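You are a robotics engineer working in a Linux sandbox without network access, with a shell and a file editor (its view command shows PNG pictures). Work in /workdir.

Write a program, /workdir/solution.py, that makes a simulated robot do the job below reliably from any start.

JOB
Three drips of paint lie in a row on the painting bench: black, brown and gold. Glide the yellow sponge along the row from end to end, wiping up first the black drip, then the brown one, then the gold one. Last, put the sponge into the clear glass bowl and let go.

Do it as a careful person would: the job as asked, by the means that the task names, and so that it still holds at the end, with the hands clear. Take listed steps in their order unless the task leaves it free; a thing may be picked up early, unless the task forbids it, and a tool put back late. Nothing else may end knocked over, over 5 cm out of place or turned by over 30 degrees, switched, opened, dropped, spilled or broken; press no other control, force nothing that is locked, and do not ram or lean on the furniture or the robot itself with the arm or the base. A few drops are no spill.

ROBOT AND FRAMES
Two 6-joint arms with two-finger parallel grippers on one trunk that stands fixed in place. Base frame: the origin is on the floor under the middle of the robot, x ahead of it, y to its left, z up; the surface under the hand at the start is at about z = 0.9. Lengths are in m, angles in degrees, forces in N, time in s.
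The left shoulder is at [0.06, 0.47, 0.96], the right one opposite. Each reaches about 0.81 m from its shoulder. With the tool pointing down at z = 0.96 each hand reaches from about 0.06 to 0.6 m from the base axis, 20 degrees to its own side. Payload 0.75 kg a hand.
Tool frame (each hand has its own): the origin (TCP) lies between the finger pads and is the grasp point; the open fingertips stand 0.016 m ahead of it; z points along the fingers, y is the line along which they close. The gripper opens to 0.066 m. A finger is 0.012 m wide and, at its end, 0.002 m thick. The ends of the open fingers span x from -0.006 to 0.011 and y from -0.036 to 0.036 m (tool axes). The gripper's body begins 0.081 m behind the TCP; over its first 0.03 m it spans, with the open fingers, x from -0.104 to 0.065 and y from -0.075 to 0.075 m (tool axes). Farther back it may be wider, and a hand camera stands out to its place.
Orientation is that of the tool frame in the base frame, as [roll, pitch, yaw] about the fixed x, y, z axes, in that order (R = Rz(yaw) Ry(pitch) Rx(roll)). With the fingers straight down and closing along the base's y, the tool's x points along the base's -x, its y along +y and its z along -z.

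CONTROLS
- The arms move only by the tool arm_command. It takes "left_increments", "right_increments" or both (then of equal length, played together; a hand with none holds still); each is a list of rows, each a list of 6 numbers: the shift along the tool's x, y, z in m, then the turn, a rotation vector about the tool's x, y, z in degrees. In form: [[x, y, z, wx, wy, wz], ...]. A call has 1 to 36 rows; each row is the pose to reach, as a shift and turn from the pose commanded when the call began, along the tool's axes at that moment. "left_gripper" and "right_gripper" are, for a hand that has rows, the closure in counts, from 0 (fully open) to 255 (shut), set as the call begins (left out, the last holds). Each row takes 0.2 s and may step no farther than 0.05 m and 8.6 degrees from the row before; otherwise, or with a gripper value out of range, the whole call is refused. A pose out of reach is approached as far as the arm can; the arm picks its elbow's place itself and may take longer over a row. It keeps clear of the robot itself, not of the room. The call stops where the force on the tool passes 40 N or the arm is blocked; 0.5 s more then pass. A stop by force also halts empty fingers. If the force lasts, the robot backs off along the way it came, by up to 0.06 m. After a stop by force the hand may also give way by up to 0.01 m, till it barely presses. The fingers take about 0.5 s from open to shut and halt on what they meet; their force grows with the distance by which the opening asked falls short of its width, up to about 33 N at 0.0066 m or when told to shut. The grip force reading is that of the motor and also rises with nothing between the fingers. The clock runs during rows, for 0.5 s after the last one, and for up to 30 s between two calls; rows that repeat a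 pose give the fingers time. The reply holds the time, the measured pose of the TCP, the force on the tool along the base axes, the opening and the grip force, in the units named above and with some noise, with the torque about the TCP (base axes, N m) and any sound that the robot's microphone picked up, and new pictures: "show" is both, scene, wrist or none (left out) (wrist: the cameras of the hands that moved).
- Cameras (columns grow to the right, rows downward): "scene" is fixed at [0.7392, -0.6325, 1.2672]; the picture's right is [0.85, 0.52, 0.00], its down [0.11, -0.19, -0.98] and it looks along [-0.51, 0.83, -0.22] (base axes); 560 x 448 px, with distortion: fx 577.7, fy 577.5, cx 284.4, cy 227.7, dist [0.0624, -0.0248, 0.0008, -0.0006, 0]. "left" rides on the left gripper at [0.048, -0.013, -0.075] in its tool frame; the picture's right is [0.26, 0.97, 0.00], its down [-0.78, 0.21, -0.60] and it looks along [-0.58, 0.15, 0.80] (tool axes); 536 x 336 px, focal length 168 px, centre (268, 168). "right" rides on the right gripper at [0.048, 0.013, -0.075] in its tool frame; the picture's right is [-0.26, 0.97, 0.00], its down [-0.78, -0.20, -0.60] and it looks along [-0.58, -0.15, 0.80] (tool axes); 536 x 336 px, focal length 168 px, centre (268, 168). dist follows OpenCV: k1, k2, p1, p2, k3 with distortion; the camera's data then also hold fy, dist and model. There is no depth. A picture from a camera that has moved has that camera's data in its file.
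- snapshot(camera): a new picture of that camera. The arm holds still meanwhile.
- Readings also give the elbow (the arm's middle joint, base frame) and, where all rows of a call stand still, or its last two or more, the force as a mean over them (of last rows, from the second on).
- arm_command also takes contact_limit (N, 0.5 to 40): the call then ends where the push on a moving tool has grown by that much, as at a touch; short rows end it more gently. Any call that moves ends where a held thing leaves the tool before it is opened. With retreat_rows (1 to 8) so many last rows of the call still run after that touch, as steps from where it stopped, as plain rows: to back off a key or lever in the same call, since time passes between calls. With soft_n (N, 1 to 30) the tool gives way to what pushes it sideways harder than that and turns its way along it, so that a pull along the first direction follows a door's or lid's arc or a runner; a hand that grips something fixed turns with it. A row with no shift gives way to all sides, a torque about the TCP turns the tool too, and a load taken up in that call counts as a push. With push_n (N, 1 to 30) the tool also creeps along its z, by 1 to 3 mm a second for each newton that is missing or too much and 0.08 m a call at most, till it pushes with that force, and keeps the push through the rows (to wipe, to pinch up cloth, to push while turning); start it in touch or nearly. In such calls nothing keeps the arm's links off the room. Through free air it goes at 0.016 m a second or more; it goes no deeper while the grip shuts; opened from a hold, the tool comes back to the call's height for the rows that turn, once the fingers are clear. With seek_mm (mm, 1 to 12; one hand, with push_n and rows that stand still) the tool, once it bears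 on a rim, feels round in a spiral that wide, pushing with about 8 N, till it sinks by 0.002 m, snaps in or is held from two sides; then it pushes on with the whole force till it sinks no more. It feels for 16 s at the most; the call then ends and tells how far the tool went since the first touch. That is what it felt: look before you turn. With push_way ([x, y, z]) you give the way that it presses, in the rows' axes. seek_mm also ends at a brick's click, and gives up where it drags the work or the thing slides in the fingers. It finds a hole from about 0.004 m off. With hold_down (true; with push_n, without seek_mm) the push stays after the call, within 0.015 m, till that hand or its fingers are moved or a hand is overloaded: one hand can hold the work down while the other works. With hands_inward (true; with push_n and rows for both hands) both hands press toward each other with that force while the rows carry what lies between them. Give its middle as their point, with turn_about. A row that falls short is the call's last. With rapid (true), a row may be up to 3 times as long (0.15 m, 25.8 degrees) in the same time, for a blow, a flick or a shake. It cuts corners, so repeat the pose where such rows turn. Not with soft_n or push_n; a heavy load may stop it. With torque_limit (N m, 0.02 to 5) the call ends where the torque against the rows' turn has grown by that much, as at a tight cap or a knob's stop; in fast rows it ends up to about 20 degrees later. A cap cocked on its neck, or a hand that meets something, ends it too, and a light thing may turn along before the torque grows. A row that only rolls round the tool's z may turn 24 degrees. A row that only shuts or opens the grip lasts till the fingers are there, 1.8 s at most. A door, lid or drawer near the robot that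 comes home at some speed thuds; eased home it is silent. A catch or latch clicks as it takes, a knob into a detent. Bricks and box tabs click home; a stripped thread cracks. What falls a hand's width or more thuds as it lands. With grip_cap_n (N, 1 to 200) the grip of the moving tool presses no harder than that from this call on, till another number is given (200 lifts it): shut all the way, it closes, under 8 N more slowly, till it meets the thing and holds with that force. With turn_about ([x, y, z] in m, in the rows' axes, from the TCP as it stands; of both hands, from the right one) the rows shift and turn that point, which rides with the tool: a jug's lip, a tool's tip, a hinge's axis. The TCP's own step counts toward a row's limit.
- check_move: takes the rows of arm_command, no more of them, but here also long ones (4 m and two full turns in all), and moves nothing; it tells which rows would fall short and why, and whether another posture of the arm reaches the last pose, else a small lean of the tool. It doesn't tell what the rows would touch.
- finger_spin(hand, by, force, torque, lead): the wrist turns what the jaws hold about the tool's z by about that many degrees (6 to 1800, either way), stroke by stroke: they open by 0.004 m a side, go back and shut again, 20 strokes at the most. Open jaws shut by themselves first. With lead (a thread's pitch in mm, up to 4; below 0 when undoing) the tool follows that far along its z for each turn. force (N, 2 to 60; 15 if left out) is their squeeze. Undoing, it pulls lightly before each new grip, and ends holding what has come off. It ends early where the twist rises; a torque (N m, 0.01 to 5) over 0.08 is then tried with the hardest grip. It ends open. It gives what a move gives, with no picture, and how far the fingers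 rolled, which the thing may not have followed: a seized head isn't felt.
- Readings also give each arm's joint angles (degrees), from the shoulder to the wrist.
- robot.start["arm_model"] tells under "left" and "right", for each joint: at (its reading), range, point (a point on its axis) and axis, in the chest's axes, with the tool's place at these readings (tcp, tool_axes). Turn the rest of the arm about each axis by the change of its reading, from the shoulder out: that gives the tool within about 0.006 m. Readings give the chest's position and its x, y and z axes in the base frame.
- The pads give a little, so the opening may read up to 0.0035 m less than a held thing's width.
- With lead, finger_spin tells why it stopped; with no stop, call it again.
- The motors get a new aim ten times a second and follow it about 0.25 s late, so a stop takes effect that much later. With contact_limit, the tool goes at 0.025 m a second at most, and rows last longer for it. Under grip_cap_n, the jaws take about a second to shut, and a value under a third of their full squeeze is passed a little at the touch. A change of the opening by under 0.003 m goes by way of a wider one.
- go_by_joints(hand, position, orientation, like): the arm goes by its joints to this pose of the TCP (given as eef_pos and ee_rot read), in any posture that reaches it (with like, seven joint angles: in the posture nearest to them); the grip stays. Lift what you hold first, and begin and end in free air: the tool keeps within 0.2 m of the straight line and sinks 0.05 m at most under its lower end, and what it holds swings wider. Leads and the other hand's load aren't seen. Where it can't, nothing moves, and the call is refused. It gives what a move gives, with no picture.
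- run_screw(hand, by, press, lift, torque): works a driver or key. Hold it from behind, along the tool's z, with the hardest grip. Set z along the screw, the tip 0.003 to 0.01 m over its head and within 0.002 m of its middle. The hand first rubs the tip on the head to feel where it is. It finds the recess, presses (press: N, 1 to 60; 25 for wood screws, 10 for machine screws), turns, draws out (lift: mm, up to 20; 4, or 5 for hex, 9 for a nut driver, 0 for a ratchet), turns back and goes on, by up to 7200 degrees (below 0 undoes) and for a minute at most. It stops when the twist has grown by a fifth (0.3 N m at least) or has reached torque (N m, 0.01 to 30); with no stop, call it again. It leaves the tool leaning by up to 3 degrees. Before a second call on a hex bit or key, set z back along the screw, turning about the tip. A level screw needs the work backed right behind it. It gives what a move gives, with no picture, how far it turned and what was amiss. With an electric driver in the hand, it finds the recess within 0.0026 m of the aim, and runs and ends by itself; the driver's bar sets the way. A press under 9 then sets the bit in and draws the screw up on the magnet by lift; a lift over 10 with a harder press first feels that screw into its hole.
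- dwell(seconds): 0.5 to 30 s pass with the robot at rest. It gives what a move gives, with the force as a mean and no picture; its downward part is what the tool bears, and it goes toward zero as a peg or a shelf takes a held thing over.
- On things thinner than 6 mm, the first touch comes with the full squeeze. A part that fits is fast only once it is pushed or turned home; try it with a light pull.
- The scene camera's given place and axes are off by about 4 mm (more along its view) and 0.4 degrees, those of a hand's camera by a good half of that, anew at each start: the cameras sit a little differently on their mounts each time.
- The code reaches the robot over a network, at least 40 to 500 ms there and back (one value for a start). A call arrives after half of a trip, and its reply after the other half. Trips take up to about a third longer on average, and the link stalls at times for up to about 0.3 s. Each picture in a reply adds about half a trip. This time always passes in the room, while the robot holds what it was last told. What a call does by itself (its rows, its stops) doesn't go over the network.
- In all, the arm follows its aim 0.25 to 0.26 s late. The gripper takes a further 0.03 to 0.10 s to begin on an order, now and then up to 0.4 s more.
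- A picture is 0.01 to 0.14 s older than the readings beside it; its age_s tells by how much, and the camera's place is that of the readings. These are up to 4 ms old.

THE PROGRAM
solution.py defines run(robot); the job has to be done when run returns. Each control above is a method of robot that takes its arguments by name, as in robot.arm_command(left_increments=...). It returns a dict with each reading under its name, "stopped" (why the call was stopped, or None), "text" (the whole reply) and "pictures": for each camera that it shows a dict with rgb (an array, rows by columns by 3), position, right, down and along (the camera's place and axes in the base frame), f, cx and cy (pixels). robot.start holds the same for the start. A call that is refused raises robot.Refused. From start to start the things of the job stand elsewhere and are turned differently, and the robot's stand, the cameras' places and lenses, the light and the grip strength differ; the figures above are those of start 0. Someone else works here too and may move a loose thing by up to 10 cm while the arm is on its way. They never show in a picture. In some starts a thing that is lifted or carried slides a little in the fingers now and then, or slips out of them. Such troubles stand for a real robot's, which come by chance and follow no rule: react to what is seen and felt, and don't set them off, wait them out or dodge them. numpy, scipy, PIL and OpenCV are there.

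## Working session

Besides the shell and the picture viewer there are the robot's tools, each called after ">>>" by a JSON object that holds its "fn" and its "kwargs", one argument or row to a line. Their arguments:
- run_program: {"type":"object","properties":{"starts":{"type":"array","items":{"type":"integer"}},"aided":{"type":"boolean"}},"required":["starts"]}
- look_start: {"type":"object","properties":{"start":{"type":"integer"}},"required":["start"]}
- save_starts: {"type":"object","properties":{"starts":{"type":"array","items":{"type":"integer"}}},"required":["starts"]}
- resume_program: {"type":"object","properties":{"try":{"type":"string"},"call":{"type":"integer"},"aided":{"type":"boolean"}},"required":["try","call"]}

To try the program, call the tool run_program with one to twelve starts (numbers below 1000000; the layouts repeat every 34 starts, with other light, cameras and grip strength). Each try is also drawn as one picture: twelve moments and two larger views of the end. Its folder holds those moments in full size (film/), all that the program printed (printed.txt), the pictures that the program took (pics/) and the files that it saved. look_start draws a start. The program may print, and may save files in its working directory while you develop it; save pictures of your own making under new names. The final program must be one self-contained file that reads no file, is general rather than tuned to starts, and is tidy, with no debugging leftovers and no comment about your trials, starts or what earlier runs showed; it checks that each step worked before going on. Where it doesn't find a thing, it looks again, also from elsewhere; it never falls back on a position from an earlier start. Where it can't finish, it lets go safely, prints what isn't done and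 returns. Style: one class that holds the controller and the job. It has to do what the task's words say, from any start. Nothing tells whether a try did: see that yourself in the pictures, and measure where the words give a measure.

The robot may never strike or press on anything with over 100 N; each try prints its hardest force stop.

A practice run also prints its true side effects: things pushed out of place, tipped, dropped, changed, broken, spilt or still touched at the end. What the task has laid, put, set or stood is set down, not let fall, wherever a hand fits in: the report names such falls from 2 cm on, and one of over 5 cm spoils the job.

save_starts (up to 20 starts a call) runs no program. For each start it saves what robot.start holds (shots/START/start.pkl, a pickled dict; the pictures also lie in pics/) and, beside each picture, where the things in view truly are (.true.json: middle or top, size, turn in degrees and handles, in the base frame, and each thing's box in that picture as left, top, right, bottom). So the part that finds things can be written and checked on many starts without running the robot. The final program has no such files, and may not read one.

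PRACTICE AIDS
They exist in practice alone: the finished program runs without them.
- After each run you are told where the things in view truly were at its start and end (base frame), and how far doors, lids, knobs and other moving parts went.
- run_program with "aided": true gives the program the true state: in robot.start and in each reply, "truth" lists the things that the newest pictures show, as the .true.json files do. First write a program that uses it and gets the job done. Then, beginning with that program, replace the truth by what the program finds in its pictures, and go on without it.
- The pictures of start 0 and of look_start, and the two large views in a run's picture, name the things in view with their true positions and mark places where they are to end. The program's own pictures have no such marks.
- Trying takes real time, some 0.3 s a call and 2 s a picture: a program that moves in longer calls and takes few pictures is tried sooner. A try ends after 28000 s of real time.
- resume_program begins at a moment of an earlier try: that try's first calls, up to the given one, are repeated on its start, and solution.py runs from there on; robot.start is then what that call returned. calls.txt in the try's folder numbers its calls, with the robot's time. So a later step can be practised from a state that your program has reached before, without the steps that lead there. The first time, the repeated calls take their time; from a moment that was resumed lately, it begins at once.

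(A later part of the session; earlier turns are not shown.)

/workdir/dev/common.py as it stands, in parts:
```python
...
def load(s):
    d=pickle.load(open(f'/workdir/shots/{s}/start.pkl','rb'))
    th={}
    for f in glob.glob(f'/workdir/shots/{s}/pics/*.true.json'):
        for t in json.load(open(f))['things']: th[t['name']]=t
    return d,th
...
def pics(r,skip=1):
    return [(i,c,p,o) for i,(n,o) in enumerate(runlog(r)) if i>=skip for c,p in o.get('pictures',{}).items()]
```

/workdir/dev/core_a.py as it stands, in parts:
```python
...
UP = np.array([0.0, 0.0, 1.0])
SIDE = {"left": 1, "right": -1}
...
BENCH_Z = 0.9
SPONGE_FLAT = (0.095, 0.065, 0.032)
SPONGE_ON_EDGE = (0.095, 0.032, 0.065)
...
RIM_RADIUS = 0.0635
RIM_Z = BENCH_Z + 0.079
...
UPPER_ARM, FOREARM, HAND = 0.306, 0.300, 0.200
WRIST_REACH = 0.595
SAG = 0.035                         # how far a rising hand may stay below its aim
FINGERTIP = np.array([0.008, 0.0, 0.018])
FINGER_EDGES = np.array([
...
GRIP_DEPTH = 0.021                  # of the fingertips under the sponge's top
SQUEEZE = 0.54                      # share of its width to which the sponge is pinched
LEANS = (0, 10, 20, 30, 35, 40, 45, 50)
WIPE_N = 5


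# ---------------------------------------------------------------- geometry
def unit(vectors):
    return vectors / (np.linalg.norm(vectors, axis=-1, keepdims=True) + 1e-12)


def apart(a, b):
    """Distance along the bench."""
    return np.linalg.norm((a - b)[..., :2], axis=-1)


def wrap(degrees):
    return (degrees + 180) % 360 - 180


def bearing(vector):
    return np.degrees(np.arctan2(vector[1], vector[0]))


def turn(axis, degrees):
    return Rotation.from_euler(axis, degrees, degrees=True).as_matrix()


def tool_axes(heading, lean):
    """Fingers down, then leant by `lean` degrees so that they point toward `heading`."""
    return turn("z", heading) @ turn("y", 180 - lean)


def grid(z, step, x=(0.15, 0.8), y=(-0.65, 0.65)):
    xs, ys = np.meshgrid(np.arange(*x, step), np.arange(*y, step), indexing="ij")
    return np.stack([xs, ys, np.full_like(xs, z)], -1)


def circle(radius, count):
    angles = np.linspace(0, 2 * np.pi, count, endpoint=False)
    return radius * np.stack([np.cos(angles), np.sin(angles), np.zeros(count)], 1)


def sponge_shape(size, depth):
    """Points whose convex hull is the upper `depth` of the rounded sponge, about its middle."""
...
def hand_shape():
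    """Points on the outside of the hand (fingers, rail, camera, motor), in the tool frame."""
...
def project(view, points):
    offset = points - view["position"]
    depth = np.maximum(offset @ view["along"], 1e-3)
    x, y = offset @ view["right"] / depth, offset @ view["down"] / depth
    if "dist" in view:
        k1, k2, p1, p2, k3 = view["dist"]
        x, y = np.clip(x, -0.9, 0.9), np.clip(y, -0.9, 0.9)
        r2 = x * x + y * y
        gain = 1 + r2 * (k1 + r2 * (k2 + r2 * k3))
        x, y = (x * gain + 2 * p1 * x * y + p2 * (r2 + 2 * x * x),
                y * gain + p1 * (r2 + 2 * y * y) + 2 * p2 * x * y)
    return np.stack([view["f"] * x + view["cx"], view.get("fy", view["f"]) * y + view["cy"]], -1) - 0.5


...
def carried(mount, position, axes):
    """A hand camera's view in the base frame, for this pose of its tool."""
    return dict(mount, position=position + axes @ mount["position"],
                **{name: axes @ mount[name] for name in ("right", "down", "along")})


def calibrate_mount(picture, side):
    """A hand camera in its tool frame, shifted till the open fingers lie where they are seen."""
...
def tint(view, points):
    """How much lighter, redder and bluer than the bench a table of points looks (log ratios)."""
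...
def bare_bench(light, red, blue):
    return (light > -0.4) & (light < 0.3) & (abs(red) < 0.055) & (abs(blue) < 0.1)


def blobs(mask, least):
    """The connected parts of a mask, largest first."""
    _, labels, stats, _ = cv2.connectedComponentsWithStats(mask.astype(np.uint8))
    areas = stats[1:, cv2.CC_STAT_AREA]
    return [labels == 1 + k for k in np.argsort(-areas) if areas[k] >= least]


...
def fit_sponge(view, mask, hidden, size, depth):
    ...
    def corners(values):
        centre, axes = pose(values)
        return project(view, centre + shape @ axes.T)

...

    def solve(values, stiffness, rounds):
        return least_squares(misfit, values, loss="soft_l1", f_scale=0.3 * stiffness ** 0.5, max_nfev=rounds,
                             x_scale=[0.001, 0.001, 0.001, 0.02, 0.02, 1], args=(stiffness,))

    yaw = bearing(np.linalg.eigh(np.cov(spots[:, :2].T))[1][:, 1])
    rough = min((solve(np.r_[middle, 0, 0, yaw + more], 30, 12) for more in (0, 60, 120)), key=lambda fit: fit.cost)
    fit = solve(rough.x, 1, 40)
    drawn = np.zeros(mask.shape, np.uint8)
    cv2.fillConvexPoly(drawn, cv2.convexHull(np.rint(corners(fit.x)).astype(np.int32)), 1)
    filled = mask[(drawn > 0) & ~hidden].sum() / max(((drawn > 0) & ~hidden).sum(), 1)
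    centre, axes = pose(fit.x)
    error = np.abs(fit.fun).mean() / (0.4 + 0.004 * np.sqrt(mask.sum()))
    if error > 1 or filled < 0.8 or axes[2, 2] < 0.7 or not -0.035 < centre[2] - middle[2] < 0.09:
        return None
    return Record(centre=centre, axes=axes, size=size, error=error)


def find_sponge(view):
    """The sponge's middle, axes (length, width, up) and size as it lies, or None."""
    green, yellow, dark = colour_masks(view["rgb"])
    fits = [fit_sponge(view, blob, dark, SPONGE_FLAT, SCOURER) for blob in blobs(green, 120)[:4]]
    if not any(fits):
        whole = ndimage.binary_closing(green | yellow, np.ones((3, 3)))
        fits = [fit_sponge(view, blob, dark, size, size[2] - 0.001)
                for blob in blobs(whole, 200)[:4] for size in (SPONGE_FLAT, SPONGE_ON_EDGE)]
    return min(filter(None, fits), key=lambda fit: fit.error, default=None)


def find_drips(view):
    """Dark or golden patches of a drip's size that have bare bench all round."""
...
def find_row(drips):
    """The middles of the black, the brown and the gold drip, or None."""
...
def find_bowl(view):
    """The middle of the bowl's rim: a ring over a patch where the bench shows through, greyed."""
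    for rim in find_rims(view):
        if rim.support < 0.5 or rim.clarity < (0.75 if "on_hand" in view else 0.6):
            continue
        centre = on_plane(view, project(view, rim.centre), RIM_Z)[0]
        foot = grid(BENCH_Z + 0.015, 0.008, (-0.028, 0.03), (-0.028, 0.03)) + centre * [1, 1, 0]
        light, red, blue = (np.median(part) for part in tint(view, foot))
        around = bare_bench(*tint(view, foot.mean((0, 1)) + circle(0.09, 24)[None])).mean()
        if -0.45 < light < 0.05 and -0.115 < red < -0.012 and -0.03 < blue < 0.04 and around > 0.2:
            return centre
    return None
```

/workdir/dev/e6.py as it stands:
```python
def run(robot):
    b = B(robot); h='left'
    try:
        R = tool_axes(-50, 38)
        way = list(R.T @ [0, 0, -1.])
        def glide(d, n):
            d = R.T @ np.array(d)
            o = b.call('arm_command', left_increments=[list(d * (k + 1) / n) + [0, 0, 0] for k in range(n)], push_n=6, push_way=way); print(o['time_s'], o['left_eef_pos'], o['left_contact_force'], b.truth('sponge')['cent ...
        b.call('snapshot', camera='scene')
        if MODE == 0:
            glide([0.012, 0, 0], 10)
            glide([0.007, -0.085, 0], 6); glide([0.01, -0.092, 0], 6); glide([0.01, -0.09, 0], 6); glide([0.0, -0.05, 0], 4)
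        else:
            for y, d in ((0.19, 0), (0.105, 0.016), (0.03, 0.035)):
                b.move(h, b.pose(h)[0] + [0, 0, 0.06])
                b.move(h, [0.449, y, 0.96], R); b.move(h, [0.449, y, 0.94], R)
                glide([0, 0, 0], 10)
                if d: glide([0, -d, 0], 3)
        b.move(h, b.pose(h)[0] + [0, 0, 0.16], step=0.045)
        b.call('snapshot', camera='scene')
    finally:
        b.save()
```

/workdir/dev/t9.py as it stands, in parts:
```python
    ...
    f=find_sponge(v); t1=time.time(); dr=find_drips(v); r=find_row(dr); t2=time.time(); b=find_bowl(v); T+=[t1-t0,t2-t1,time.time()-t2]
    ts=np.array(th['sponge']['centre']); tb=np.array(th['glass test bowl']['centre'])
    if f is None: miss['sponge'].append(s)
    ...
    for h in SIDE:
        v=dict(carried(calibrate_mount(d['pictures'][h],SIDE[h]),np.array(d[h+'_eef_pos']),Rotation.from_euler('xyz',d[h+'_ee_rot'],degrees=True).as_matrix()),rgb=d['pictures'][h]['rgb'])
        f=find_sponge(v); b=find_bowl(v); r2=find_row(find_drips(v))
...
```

```bash
cd /workdir/dev; python3 - <<'E'
s=open('core_a.py').read()
old=s[s.index("    drawn = np.zeros(mask.shape, np.uint8)"):s.index("def find_sponge")]
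new='''    centre, axes = pose(fit.x)
    hull = cv2.convexHull(np.rint(corners(fit.x)).astype(np.int32))
    in_sight = (cv2.fillConvexPoly(np.zeros(mask.shape, np.uint8), hull, 1) > 0) & ~hidden
    error = np.abs(fit.fun).mean() / (0.4 + 0.004 * np.sqrt(mask.sum()))
    if (error > 1 or in_sight.sum() <= 0.45 * cv2.contourArea(hull) or mask[in_sight].mean() < 0.8
            or axes[2, 2] < 0.7 or not -0.035 < centre[2] - middle[2] < 0.09):
        return None
    return Record(centre=centre, axes=axes, size=size, error=error)


'''
s=s.replace(old,new)
s=s.replace('''                for blob in blobs(whole, 200)[:4] for size in (SPONGE_FLAT, SPONGE_ON_EDGE)]
''','''                for blob in blobs(whole, 200)[:4] for size in (SPONGE_FLAT, SPONGE_ON_EDGE)]
        fits = [fit for fit in fits if fit and stands_on_bench(view, fit.centre)]
''')
s=s.replace('''def blobs(''','''def stands_on_bench(view, place):
    around = np.r_[place[:2], BENCH_Z] + circle(0.09, 24)
    return bare_bench(*tint(view, around[None])).mean() > 0.15


def blobs(''')
s=s.replace('''        around = bare_bench(*tint(view, foot.mean((0, 1)) + circle(0.09, 24)[None])).mean()
''','').replace("and around > 0.2:","and stands_on_bench(view, centre):")
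open('core_a.py','w').write(s)
E
cat > core_b.py <<'E'


class WipingJob:
    """The controller of both arms and the job. A step that cannot be done raises RuntimeError."""

    def __init__(self, robot):
        self.robot = robot
        self.readings = robot.start
        pictures = robot.start["pictures"]
        chest, chest_axes = np.array(robot.start["chest position"]), np.array(robot.start["chest axes"])
        self.shoulders = {hand: chest + robot.start["arm_model"][hand]["point"][1] @ chest_axes for hand in SIDE}
        self.mounts = {hand: calibrate_mount(pictures[hand], side) for hand, side in SIDE.items()}
        self.hand_shape = hand_shape()
        self.views = [pictures["scene"]]
        self.row = None                 # the middles of the black, brown and gold drip
        self.bowl = None                # the middle of the bowl's rim
        self.sponge = None              # where the sponge was last known to lie
        self.hold = None                # how it sits in a hand
        self.busy_hands = set(SIDE)     # hands that are not parked

    # ------------------------------------------------------------ moving

    def pose(self, hand):
        return np.array(self.readings[f"{hand}_eef_pos"]), turn("xyz", self.readings[f"{hand}_ee_rot"])

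    def call(self, control, **arguments):
        reply = getattr(self.robot, control)(**arguments)
        if "left_eef_pos" in reply:
            self.readings = reply
        return reply

    def heading(self, hand, position, axes):
        """The tool's heading, counted the short way round from the arm's own bearing."""
        arm = bearing(position - self.shoulders[hand])
        return arm + wrap(bearing(axes[:, 1]) - 90 - arm)

    def path(self, hand, waypoints, step):
        """Poses one row apart through the waypoints; the wrist never turns past its back."""
        poses = []
        for (start, start_axes), (end, end_axes) in zip([self.pose(hand), *waypoints], waypoints):
            first, last = self.heading(hand, start, start_axes), self.heading(hand, end, end_axes)
            lean = turn("z", -first) @ start_axes
            tip = Rotation.from_matrix(turn("z", -last) @ end_axes @ lean.T).as_rotvec()
            angle = np.hypot(last - first, np.degrees(np.linalg.norm(tip)))
            count = 1 + int(max(np.linalg.norm(end - start) / step, angle / 7.5))
            poses += [(start + share * (end - start),
                       turn("z", first + share * (last - first)) @ Rotation.from_rotvec(share * tip).as_matrix() @ lean)
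                      for share in np.arange(1, count + 1) / count]
        return poses

    def move(self, hand, *waypoints, step=0.035, rest=0, opening=None, push=None):
        """Move through (position, axes) waypoints; tell whether that went without a stop.

        The rows are reckoned from the measured pose, so each move also makes up for what
        friction held back of the one before.
        """
        poses = self.path(hand, waypoints, step)
        poses += poses[-1:] * rest
        origin, axes = self.pose(hand)
        for first in range(0, len(poses), 22):
            part = poses[first:first + 22]
            arguments = {f"{hand}_increments": [
                np.r_[(position - origin) @ axes, Rotation.from_matrix(axes.T @ aim).as_rotvec(degrees=True)].tolist()
                for position, aim in part]}
            if opening is not None:
                arguments[f"{hand}_gripper"] = int(round(255 * (1 - opening / JAWS_OPEN)))
            if push:
                arguments.update(push_n=push, push_way=(-UP @ axes).tolist())
            if self.call("arm_command", **arguments)["stopped"]:
                return False
            origin, axes = part[-1]
        return True

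    def above(self, hand, pose, z):
        """The pose raised to at least z, and drawn toward the shoulder as far as the reach demands."""
        position, axes = np.r_[pose[0][:2], max(z, pose[0][2])], pose[1]
        wrist = position - HAND * axes[:, 2] - self.shoulders[hand]
        excess = np.linalg.norm(wrist[:2]) - np.sqrt(WRIST_REACH ** 2 - wrist[2] ** 2)
        return position - max(excess, 0) * unit(wrist * [1, 1, 0]), axes

    def travel(self, hand, goal, low=False):
        """Go up, across and down to the goal: over everything, or low where the way is free."""
        ends = (self.pose(hand), goal)
        if low:
            z = goal[0][2] + 0.02
            across = [self.above(hand, end, z) for end in ends]
            way = self.path(hand, across, 0.03)
            if all(self.clears_bowl(position, axes) and self.is_bare(position, 0.05) for position, axes in way):
                return self.move(hand, self.above(hand, ends[0], z + SAG), across[1], goal, step=0.03)
        z = RIM_Z + 0.07
        return self.move(hand, self.above(hand, ends[0], z + SAG), self.above(hand, goal, z), goal, step=0.04)

    def park(self, hand):
        """Take an empty hand to its own side, out of the other's way."""
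        if hand in self.busy_hands:
            self.travel(hand, (self.shoulders[hand] + [0.22, 0, 0.18], tool_axes(0, 0)))
            self.busy_hands.remove(hand)

    def take_turn(self, hand):
        for other in self.busy_hands - {hand}:
            self.park(other)
        self.busy_hands.add(hand)

    # ------------------------------------------------------------ planning

    def reaches(self, hand, position, axes):
        """Whether the arm gets there, away from its joints' ends and from a straight wrist."""
        wrist = position - HAND * axes[:, 2] - self.shoulders[hand]
        span, out = np.linalg.norm(wrist), unit(wrist * [1, 1, 0])
        if not 0.17 < span < WRIST_REACH or wrist @ out < 0.1:
            return False
        rise = np.arcsin(wrist[2] / span) + np.arccos((UPPER_ARM ** 2 + span ** 2 - FOREARM ** 2) / (2 * UPPER_ARM * span))
        forearm = (wrist - UPPER_ARM * (np.cos(rise) * out + np.sin(rise) * UP)) / FOREARM
        sideways = np.cross(UP, out)
        bend = np.degrees(np.arccos(np.clip(forearm @ axes[:, 2], -1, 1)))
        roll = np.degrees(np.arctan2(sideways @ axes[:, 2], np.cross(sideways, forearm) @ axes[:, 2]))
        return np.degrees(rise) > 12 and 18 < bend < 121 and abs(roll) < 80 and sideways @ axes[:, 1] > -0.5

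    def clears_bowl(self, position, axes):
        """Whether the hand, and a sponge in it, stay off the bowl."""
        if self.bowl is None:
            return True
        sponge = sponge_shape(SPONGE_FLAT, SPONGE_FLAT[2]) @ turn("z", 90 - bearing(axes[:, 1]))
        points = position + np.vstack([self.hand_shape @ axes.T, sponge + 0.013 * axes[:, 2]])
        return not np.any((apart(points, self.bowl) < RIM_RADIUS + 0.025) & (points[:, 2] < RIM_Z + 0.012))

    def is_bare(self, place, radius):
        """Whether the bench round a place has been seen to be empty."""
        points = np.r_[place[:2], BENCH_Z] + np.array([circle(radius, 16), circle(radius / 2, 16)])
        cells = np.rint((points - self.bench_cells[0, 0])[..., :2] / 0.01).astype(int)
        cells = np.clip(cells, 0, np.array(self.bare.shape) - 1)
        return self.bare[cells[..., 0], cells[..., 1]].all()

    @staticmethod
    def grip_pose(centre, axes, lean, size=SPONGE_FLAT, lift=0.0):
        """The tool's pose across the waist of a sponge that lies so, or `lift` above that."""
        tool = tool_axes(0, lean)
        tips = np.array([0, 0, size[2] / 2 - GRIP_DEPTH + lift])
        return centre + axes @ (tips - tool @ FINGERTIP), axes @ tool

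    def can_hold_at(self, hand, lean, place, heading):
        """Whether this hand, leaning so, can hold the sponge on the bench there."""
        pose = self.grip_pose(np.r_[place[:2], BENCH_Z + SPONGE_FLAT[2] / 2], turn("z", heading), lean)
        return self.reaches(hand, *pose) and self.clears_bowl(*pose)

    def plan_grip(self, grips, place, yaw):
        """The first (hand, lean) that can take a sponge lying there, with its heading, or None."""
        for hand, lean in grips:
            out = unit((place - self.shoulders[hand]) * [1, 1, 0])
            for heading in sorted((yaw, yaw + 180), key=lambda angle: abs(wrap(angle - bearing(out)))):
                if all(self.can_hold_at(hand, lean, place + spare * out, heading) for spare in (0, 0.035)):
                    return hand, lean, heading
        return None

    def plan_stroke(self, hand, lean, run_in, run_out):
        """(place, heading) of the sponge from before the black drip to past the gold one, or None."""
        way = unit(self.row[2] - self.row[0])
        start, end = self.row[0] - run_in * way, self.row[2] + run_out * way
        outward = apart(end, self.shoulders[hand]) > apart(start, self.shoulders[hand])
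        far_heading = bearing((end if outward else start) - self.shoulders[hand])
        for near, far in product((0, -20, 20, -40, 40, -60, 60), (0, -12, 12, -24, 24)):
            headings = far_heading + far + np.linspace(near, 0, 9)[::1 if outward else -1]
            stroke = list(zip(np.linspace(start, end, 9), headings))
            if all(self.can_hold_at(hand, lean, *stop) for stop in stroke[::-1 if outward else 1]):
                return stroke
        return None

    def wiping_grips(self):
        """The (hand, lean) pairs that can glide along the whole row, longest stroke first."""
        grips = []
        for margins in STROKE_MARGINS:
            if grips and margins == STROKE_MARGINS[-1]:
                break
            grips += [(hand, lean) for hand in SIDE for lean in LEANS
                      if (hand, lean) not in grips and self.plan_stroke(hand, lean, *margins)]
        return grips

    def plan_handover(self, grips):
        """A free (place, heading) off the row where the held sponge can be left for one of the grips."""
        hand, lean = self.hold.hand, self.hold.lean
        here, axes = self.pose(hand)
        places = grid(BENCH_Z, 0.025, (0.25, 0.6), (-0.35, 0.35)).reshape(-1, 3)
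        places = [place for place in places[np.argsort(apart(places, here))]
                  if apart(np.linspace(self.row[0], self.row[2], 7), place).min() > 0.105]
        headings = bearing(axes[:, 1]) - 90 + np.array([0, -25, 25, -50, 50, -75, 75, -100, 100])
        for room, grip in product((0.08, 0.06, 0.04), grips):
            for place in places:
                if self.is_bare(place, room):
                    for heading in headings:
                        if self.can_hold_at(hand, lean, place, heading) and all(
                                self.plan_grip([grip], place, heading + askew) for askew in (-8, 8)):
                            return place, heading
        raise RuntimeError("there is no free place to hand the sponge over")

    # ------------------------------------------------------------ looking

    def look(self, camera):
        """A new view from the scene camera or a hand's."""
        picture = self.call("snapshot", camera=camera)["pictures"][camera]
        return self.register(camera, picture)

    def register(self, camera, picture):
        """Make a view of a picture, and note where it shows the bench to be empty."""
        view = picture
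        if camera in SIDE:
            view = dict(carried(self.mounts[camera], *self.pose(camera)), rgb=picture["rgb"])
        if view["position"][2] > BENCH_Z + 0.2:
            self.bare |= bare_bench(*tint(view, self.bench_cells))
        return view

    def look_at(self, hand, target, distance):
        """A view from an empty hand with the target in front of the fingers, or None if out of reach."""
        for lean, heading in product((20, 30, 40, 10, 0, 50), (-15, -40, 10, -65)):
            axes = tool_axes(heading * SIDE[hand], lean)
            position = target - axes @ [0.035 - 0.13 * distance, 0, distance]
            if position[2] > RIM_Z + 0.06 and self.reaches(hand, position, axes):
                self.take_turn(hand)
                self.travel(hand, (position, axes))
                return self.look(hand)
        return None

    def nearer_hand(self, place):
        return min(SIDE, key=lambda hand: apart(place, self.shoulders[hand]))

    def search(self, near):
        """Views of the whole working area from the free hands, beginning at a place."""
        places = grid(BENCH_Z + 0.03, 0.13, (0.32, 0.6), (-0.39, 0.4)).reshape(-1, 3)[::2]
        for place in [near, *places[np.argsort(apart(places, near))]]:
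            view = self.look_at(self.nearer_hand(place), place, 0.25)
            if view:
                yield view

    def locate_row(self):
        seen = find_drips(self.first_view)
        self.row = find_row(seen)
        if self.row is not None:
            return
        guess = np.mean([drip.centre for drip in seen], 0) if seen else np.array([0.45, 0, BENCH_Z])
        rows = (find_row(find_drips(view)) for view in self.search(guess))
        rough = next((row for row in rows if row is not None), None)
        if rough is None:
            raise RuntimeError("the row of drips is nowhere to be seen")
        seen += find_drips(self.look("scene"))
        # The hands' places are less certain than the scene camera's: any drip that it shows pins the row down.
        shifts = [drip.centre - place for drip in seen for place in rough if apart(drip.centre, place) < 0.04]
        if len(shifts) < 2:
            views = [self.look_at(hand, rough[1], 0.2) for hand in SIDE]
            rows = [find_row(find_drips(view)) for view in views if view]
            shifts += [(row - rough).mean(0) for row in rows if row is not None]
        self.row = rough + (np.mean(shifts, 0) if shifts else 0)

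    def locate_bowl(self):
        """Find the bowl in the scene camera's view, else with the free hands."""
        found = find_bowl(self.look("scene"))
        if found is None:
            near = self.bowl if self.bowl is not None else 2 * self.row[2] - self.row[0] + [-0.07, 0, 0.04]
            found = next((bowl for bowl in map(find_bowl, self.search(near)) if bowl is not None), None)
        if found is None:
            raise RuntimeError("the glass bowl is nowhere to be seen")
        self.bowl = found

    def watch_scene(self):
        """A new scene view; the bowl's place is brought up to date from it."""
        view = self.look("scene")
        found = find_bowl(view)
        if found is not None:
            self.bowl = found
        return view

    def locate_sponge(self):
        """Find the sponge anew: in the scene camera's view, else with the hands."""
        self.sponge = find_sponge(self.watch_scene())
        if not self.sponge:
            self.sponge = next(filter(None, map(find_sponge, self.search(self.sponge_last))), None)
        if not self.sponge:
            raise RuntimeError("the sponge is nowhere to be seen")

    def row_is_clean(self):
        """Whether bare bench shows where each drip was."""
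        patches = self.row[:, None] + np.vstack([circle(radius, 16) for radius in (0.005, 0.012, 0.02)])
        clean = bare_bench(*tint(self.watch_scene(), patches)).mean(1) > 0.9
        for hand in sorted(SIDE, key=lambda hand: hand not in self.busy_hands):
            view = None if clean.all() else self.look_at(hand, self.row[~clean].mean(0), 0.22)
            if view:
                clean |= bare_bench(*tint(view, patches)).mean(1) > 0.9
        return clean.all()

    # ------------------------------------------------------------ handling the sponge

    def holding(self):
        """Whether the fingers still feel the sponge. If not, they open and rise, and it counts as lost."""
        if self.hold and self.readings[f"{self.hold.hand}_grip_force"] < 2:
            self.release()
            self.sponge = None
        return self.hold is not None

    def sight_sponge(self, hand, heading):
        """Update the sponge's pose from this hand's camera, its length pointing toward the heading."""
        self.sponge = find_sponge(self.look(hand))
        if self.sponge:
            self.sponge_last = self.sponge.centre
            if abs(wrap(bearing(self.sponge.axes[:, 0]) - heading)) > 90:
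                self.sponge.axes = self.sponge.axes @ turn("z", 180)
        return self.sponge

    def pick(self, hand, lean, heading):
        """Lower the open fingers round the sponge, by sight, and pinch it; tell whether it is held."""
        def aim(lift):
            return self.grip_pose(self.sponge.centre, self.sponge.axes, lean, self.sponge.size, lift)

        def off_middle():
            return abs((self.pose(hand)[0] - aim(0)[0]) @ self.sponge.axes[:, 1])

        def lies_still(shift, degrees):
            before = self.sponge
            return (self.sight_sponge(hand, heading) and apart(self.sponge.centre, before.centre) < shift
                    and abs(self.sponge.axes[:, 1] @ before.axes[:, 0]) < np.sin(np.radians(degrees)))

        def lower(*lifts):
            return all(self.move(hand, aim(lift)) for lift in lifts)

        self.take_turn(hand)
        self.sponge.axes = turn("z", heading)
        position, axes = aim(0.075)
        back = 0.05 * np.tan(np.radians(lean)) * self.sponge.axes[:, 0]
        self.travel(hand, self.above(hand, (position - back, axes), BENCH_Z))
        if not (lies_still(0.035, 15) and lower(0.062, 0.05, 0.043) and lies_still(0.01, 5)):
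            return False
        lower(0.037, 0.032)
        for lift in np.linspace(0.030, 0.026, 5):
            if off_middle() > 0.001:
                lower(lift)
        if not lies_still(0.004, 3):
            return False
        lower(0.025, 0.021, 0.016, 0.008, 0)
        if lies_still(0.01, 8) and off_middle() < 0.003 and abs(self.pose(hand)[0][2] - aim(0)[0][2]) < 0.006:
            position, axes = self.pose(hand)
            level = turn("z", bearing(self.sponge.axes[:, 0]))
            self.hold = Record(hand=hand, lean=lean, z=self.sponge.centre[2], size=self.sponge.size,
                               offset=(position - self.sponge.centre) @ level, axes=level.T @ axes)
            self.move(hand, (position, axes), rest=2, opening=SQUEEZE * self.sponge.size[1])
        return self.holding()

    def held_pose(self, place, heading, lift=0.0):
        """The tool's pose that puts the held sponge flat on the bench, or `lift` above it."""
        level = turn("z", heading)
        return np.r_[place[:2], self.hold.z + lift] + level @ self.hold.offset, level @ self.hold.axes

    def touch_down(self, place, heading, force):
        """Carry the sponge there and press it on the bench; tell whether it is still held."""
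        hand = self.hold.hand
        self.travel(hand, self.held_pose(place, heading, 0.035), low=True)
        for lift in (0.022, 0.009):
            if self.holding():
                self.move(hand, self.held_pose(place, heading, lift))
        return self.press(force)

    def press(self, force):
        """Push the held sponge down till it sinks no farther; tell whether it is still held."""
        for _ in range(5):
            if not self.holding():
                return False
            before = self.pose(self.hold.hand)
            self.move(self.hold.hand, before, rest=5, push=force)
            if before[0][2] - self.pose(self.hold.hand)[0][2] < 0.004:
                break
        return self.holding()

    def release(self):
        """Open the fingers and take them straight up off the sponge."""
        hold, self.hold = self.hold, None
        position, axes = self.pose(hold.hand)
        level = turn("z", bearing((axes @ hold.axes.T)[:, 0]))
        self.sponge_last = np.r_[(position - level @ hold.offset)[:2], BENCH_Z + hold.size[2] / 2]
        self.sponge = Record(centre=self.sponge_last, axes=level, size=hold.size)
        self.move(hold.hand, (position + 0.005 * UP, axes), rest=2, opening=JAWS_OPEN)
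        self.move(hold.hand, self.above(hold.hand, (position, axes), position[2] + 0.04 + SAG), step=0.015)

    def hand_over(self, grips):
        """Set the held sponge down where one of these grips can take it."""
        if self.touch_down(*self.plan_handover(grips), force=3):
            self.release()

    def fetch(self, grips):
        """Get the sponge into one of these (hand, lean) grips, moving it within reach first if need be."""
        for _ in range(12):
            if not self.sponge:
                self.locate_sponge()
            place, yaw = self.sponge.centre, bearing(self.sponge.axes[:, 0])
            direct = self.plan_grip(grips, place, yaw)
            grip = direct or self.plan_grip([(hand, lean) for lean in LEANS for hand in SIDE], place, yaw)
            if not grip:
                raise RuntimeError("neither hand can get at the sponge")
            if self.pick(*grip):
                if direct:
                    return
                self.hand_over(grips)
        raise RuntimeError("the sponge could not be gripped")

    # ------------------------------------------------------------ the job

    def glide(self):
        """One stroke over the whole row, pressing all the way; tell whether it got to the end."""
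        hand = self.hold.hand
        self.watch_scene()
        strokes = (self.plan_stroke(hand, self.hold.lean, *margins) for margins in STROKE_MARGINS)
        stroke = next(filter(None, strokes), None)
        if not stroke or not self.touch_down(*stroke[0], force=WIPE_N):
            return False
        for stops in (stroke[1:2], stroke[2:], stroke[-1:]):
            lift = self.pose(hand)[0][2] - self.held_pose(*stops[0])[0][2]
            self.move(hand, *(self.held_pose(*stop, lift) for stop in stops), step=0.015, push=WIPE_N)
            if not self.holding():
                return False
        return apart(self.pose(hand)[0], self.held_pose(*stroke[-1])[0]) < 0.02

    def wipe_row(self):
        for _ in range(5):
            grips = self.wiping_grips()
            if not grips:
                raise RuntimeError("neither hand reaches along the whole row")
            self.fetch(grips)
            whole = self.glide()
            if self.hold:
                hand = self.hold.hand
                self.hand_over(self.bowl_grips() if whole else self.wiping_grips())
                self.park(hand)
            if whole and self.row_is_clean():
                return
        raise RuntimeError("the row did not come clean")

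    def bowl_grips(self):
        return [(self.nearer_hand(self.bowl), lean) for lean in (0, 10, 20)]

    def put_in_bowl(self):
        self.fetch(self.bowl_grips())

    def run(self):
        steps = [("wiping up the drips", self.survey), ("wiping up the drips", self.wipe_row),
                 ("putting the sponge into the bowl", self.put_in_bowl)]
        for name, step in steps:
            step()

    def survey(self):
        self.locate_row()
        self.bowl = find_bowl(self.first_view)
        if self.bowl is None:
            self.locate_bowl()
        self.sponge = find_sponge(self.first_view)
        self.sponge_last = self.sponge.centre if self.sponge else 2 * self.row[0] - self.row[2]


def run(robot):
    WipingJob(robot).run()
E
python3 - <<'E'
s=open('/workdir/dev/core_b.py').read()
s=s.replace('''        self.views = [pictures["scene"]]
''','''        self.bench_cells = grid(BENCH_Z, 0.01)
        self.bare = np.zeros(self.bench_cells.shape[:2], bool)      # cells seen to be empty
        self.first_view = self.register("scene", pictures["scene"])
        for hand in SIDE:
            self.register(hand, pictures[hand])
''').replace('''        self.sponge = None              # where the sponge was last known to lie
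''','''        self.sponge = None              # how the sponge lies, if that is known
        self.sponge_last = None         # where to look for it first
''')
open('/workdir/dev/core_b.py','w').write(s)
s=open('/workdir/dev/core_a.py').read()
s=s.replace("WRIST_REACH = 0.595\n","WRIST_REACH = 0.595\nJAWS_OPEN = 0.066\n").replace("WIPE_N = 5\n","WIPE_N = 5\nSTROKE_MARGINS = ((0.075, 0.06), (0.05, 0.04), (0.035, 0.025), (0.01, 0.005))   # before black, past gold\n")
open('/workdir/dev/core_a.py','w').write(s)
E
cat > dbg.py <<'E'


import pickle, time
np.set_printoptions(precision=3, suppress=True, linewidth=200)
class Dbg(WipingJob):
    def __init__(self, robot):
        self.log = [('start', robot.start)]; self.lines = []
        super().__init__(robot)
    def say(self, *a):
        self.lines.append(f"[{len(self.log)-1} {self.readings['time_s']}] " + ' '.join(map(str, a)))
    def truth(self, name):
        for _, o in self.log[::-1][:1]:
            for x in o.get('truth', []):
                if name in x['name']: return x['centre']
        return ''
    def call(self, control, **k):
        o = super().call(control, **k); self.log.append((control, o))
        if control == 'arm_command':
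            h = 'left' if 'left_increments' in k else 'right'
            self.say('  .', h[0], len(k[h + '_increments']), 'P' if 'push_n' in k else '', o[h + '_eef_pos'], o[h + '_ee_rot'], 'F', o[h + '_contact_force'], o[h + '_width'], o[h + '_grip_force'], self.truth('sponge'))
            extra = [l for l in o['text'].split('\n') if not l.startswith(('left_', 'right_', 'chest', 'time_s', 'left joints', 'right joints'))]
            if extra or o['stopped']: self.say('!!', extra, o['stopped'])
        elif control == 'snapshot':
            o['pose'] = {h: self.pose(h) for h in SIDE}; o['mounts'] = self.mounts
        return o
def short(x):
    if isinstance(x, Record):
        return '{' + ' '.join(f'{k}={short(Rotation.from_matrix(v).as_euler("xyz", degrees=True).round(1) if k == "axes" else v)}' for k, v in vars(x).items() if k != 'size' or v != SPONGE_FLAT) + '}'
    if isinstance(x, dict): return 'view'
    if isinstance(x, (list, tuple)): return '(' + ','.join(short(v) for v in x[:4]) + ('..)' if len(x) > 4 else ')')
    if isinstance(x, float): return f'{x:.3f}'
    return str(x).replace('\n', '')
def trace(name, attr=None):
    def f(self, *a, **k):
        r = getattr(WipingJob, name)(self, *a, **k)
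        self.say(name, short(a), '->', short(r), short(getattr(self, attr)) if attr else ''); return r
    if hasattr(WipingJob, name): setattr(Dbg, name, f)
for n in 'wiping_grips plan_handover sight_sponge pick glide row_is_clean look_at press release sight_rim sponge_in_bowl reseat lower_into_bowl find_rim_below'.split(): trace(n)
trace('locate_row', 'row'); trace('locate_bowl', 'bowl'); trace('survey', 'bowl'); trace('watch_scene', 'bowl'); trace('locate_sponge', 'sponge')
def run(robot):
    j = Dbg(robot)
    try: (EXP(j) if 'EXP' in globals() else j.run())
    finally:
        open('trace.txt', 'w').write('\n'.join(j.lines) + '\n'); pickle.dump(j.log, open('log.pkl', 'wb'))
E
cat > t10.py <<'E'
from common import load
exec(open('core_a.py').read()+open('core_b.py').read())
import time
np.set_printoptions(precision=2,suppress=True,linewidth=150)
for s in range(34):
    for k in (0,34):
        d,th=load(s+k); j=WipingJob(Record(start=d)); j.row=find_row(find_drips(j.first_view))
        if j.row is not None: break
    else: continue
    j.bowl=np.r_[th['glass test bowl']['centre'][:2],RIM_Z]; sp=find_sponge(j.first_view); t=time.time()
    g=j.wiping_grips(); t1=time.time()-t; yaw=bearing(sp.axes[:,0]); dr=j.plan_grip(g,sp.centre,yaw); out=[s,j.row[1,:2],g[0]]
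    def put(hand,lean,place,heading):
        p,R=j.grip_pose(np.r_[place[:2],.916],turn('z',heading),lean); j.readings=dict(d); j.readings[hand+'_eef_pos']=p; j.readings[hand+'_ee_rot']=Rotation.from_matrix(R).as_euler('xyz',degrees=True); j.hold=Record(hand=hand,lean=lean)
    if not dr:
        a=j.plan_grip([(h,l) for l in LEANS for h in SIDE],sp.centre,yaw); put(a[0],a[1],sp.centre,a[2]); pl,hd=j.plan_handover(g); dr=j.plan_grip(g,pl,hd); out+=['RELAY',a[1],pl[:2],int(hd)]
    for m in STROKE_MARGINS:
        st=j.plan_stroke(dr[0],dr[1],*m)
        if st: break
    put(dr[0],dr[1],*st[-1]); t=time.time(); pl,hd=j.plan_handover(j.bowl_grips()); b=j.plan_grip(j.bowl_grips(),pl,hd)
    print(*out,dr[:2],int(dr[2]),m,int(st[0][1]),int(st[-1][1]),'|',pl[:2],int(hd),b[1],int(wrap(b[2])),'%.1f %.1f'%(t1,time.time()-t))
E
python3 t10.py
```

```text
0 [0.45 0.01] ('left', 50) ('left', 50) 262 (0.075, 0.06) -81 -81 | [ 0.33 -0.02] -81 0 98 0.2 0.0
1 [ 0.45 -0.  ] ('left', 45) ('left', 45) 40 (0.075, 0.06) -58 -58 | [ 0.38 -0.17] -58 0 121 0.2 0.0
2 [0.51 0.04] ('left', 40) ('left', 40) 40 (0.035, 0.025) -62 -62 | [ 0.4  -0.02] -112 10 67 0.2 0.1
3 [0.45 0.09] ('left', 30) ('left', 30) -106 (0.075, 0.06) -65 -65 | [ 0.33 -0.02] -65 0 114 0.1 0.0
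4 [ 0.5 -0. ] ('left', 50) RELAY 0 [0.53 0.25] 9 ('left', 50) 9 (0.05, 0.04) -73 -53 | [ 0.4  -0.12] -53 0 126 0.2 0.0
5 [0.55 0.1 ] ('left', 45) ('left', 45) 302 (0.075, 0.06) -46 -46 | [ 0.43 -0.1 ] -71 0 108 0.2 0.1
6 [ 0.45 -0.05] ('right', 40) RELAY 0 [0.33 0.05] -76 ('right', 40) 103 (0.075, 0.06) 44 4 | [ 0.38 -0.22] -45 0 -45 0.2 0.0
7 [ 0.5  -0.01] ('left', 50) ('left', 50) 289 (0.05, 0.04) -74 -54 | [ 0.43 -0.17] -54 0 125 0.2 0.0
8 [0.45 0.1 ] ('left', 30) ('left', 30) 285 (0.075, 0.06) -53 -53 | [ 0.38 -0.07] -53 0 126 0.1 0.0
9 [ 0.45 -0.05] ('right', 35) ('right', 35) 61 (0.05, 0.04) 66 126 | [ 0.33 -0.1 ] -333 0 26 0.6 0.1
10 [ 0.5  -0.01] ('left', 50) ('left', 50) -32 (0.05, 0.04) -74 -54 | [ 0.4  -0.15] -54 0 125 0.2 0.0
11 [0.45 0.09] ('left', 35) ('left', 35) 29 (0.075, 0.06) -65 -65 | [ 0.33 -0.02] -65 0 114 0.2 0.0
12 [0.45 0.01] ('left', 45) ('left', 45) -83 (0.075, 0.06) -57 -57 | [ 0.35 -0.15] -57 0 122 0.2 0.0
13 [0.45 0.04] ('left', 40) ('left', 40) 58 (0.075, 0.06) -56 -56 | [ 0.35 -0.1 ] -106 0 73 0.2 0.0
14 [0.46 0.03] ('left', 35) ('left', 35) 356 (0.05, 0.04) -54 -54 | [ 0.35 -0.07] -54 0 125 0.2 0.0
15 [ 0.49 -0.05] ('right', 45) RELAY 0 [0.38 0.08] -85 ('right', 45) 94 (0.075, 0.06) 54 -5 | [ 0.43 -0.22] -55 0 -55 0.2 0.0
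16 [0.51 0.05] ('left', 45) ('left', 45) 307 (0.075, 0.06) -51 -51 | [ 0.43 -0.12] -51 0 128 0.2 0.0
17 [0.49 0.04] ('left', 45) ('left', 35) 346 (0.035, 0.025) -51 -51 | [ 0.4  -0.12] -51 0 128 0.2 0.0
18 [ 0.45 -0.08] ('right', 30) RELAY 0 [0.35 0.08] 51 ('right', 30) 51 (0.05, 0.04) 41 -18 | [ 0.35 -0.2 ] -43 0 136 0.8 0.0
19 [0.5 0. ] ('left', 50) ('left', 50) 20 (0.05, 0.04) -65 -65 | [ 0.43 -0.17] -65 0 114 0.2 0.0
20 [ 0.45 -0.03] ('right', 45) ('left', 50) 17 (0.05, 0.04) -70 -70 | [ 0.38 -0.2 ] -70 0 109 0.3 0.0
21 [ 0.45 -0.01] ('left', 45) ('left', 45) -3 (0.05, 0.04) -57 -57 | [ 0.33 -0.12] -57 0 122 0.5 0.0
22 [0.45 0.09] ('left', 30) ('left', 30) 22 (0.035, 0.025) -75 -75 | [0.33 0.05] -100 20 79 0.3 0.2
23 [0.5  0.05] ('left', 45) ('left', 45) 280 (0.075, 0.06) -52 -52 | [ 0.43 -0.12] -52 0 127 0.2 0.0
24 [ 0.44 -0.06] ('right', 40) RELAY 0 [0.33 0.15] -113 ('right', 40) 66 (0.05, 0.04) 31 -28 | [ 0.33 -0.2 ] -28 0 -28 0.9 0.0
25 [0.45 0.11] ('left', 20) ('left', 20) 8 (0.075, 0.06) -52 -52 | [ 0.35 -0.02] -52 0 127 0.1 0.0
26 [ 0.5  -0.04] ('right', 50) RELAY 0 [0.43 0.13] 49 ('right', 50) 49 (0.075, 0.06) 41 1 | [ 0.48 -0.25] -73 0 106 0.2 0.0
27 [0.45 0.11] ('left', 20) ('left', 20) 277 (0.075, 0.06) -52 -52 | [ 0.38 -0.07] -52 0 127 0.1 0.0
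28 [0.5  0.05] ('left', 45) ('left', 35) 323 (0.035, 0.025) -50 -50 | [ 0.4  -0.07] -50 0 129 0.2 0.0
30 [0.46 0.05] ('left', 40) ('left', 40) 19 (0.075, 0.06) -55 -55 | [ 0.35 -0.05] -55 0 124 0.2 0.0
31 [0.46 0.03] ('left', 50) ('left', 35) 350 (0.05, 0.04) -79 -79 | [ 0.33 -0.02] -79 0 100 0.2 0.0
32 [ 0.45 -0.04] ('right', 35) ('left', 50) 24 (0.035, 0.025) -69 -69 | [ 0.35 -0.15] -69 0 110 0.5 0.0
33 [ 0.44 -0.01] ('left', 50) ('left', 50) 287 (0.075, 0.06) -83 -83 | [ 0.35 -0.17] -83 0 96 0.3 0.0
```

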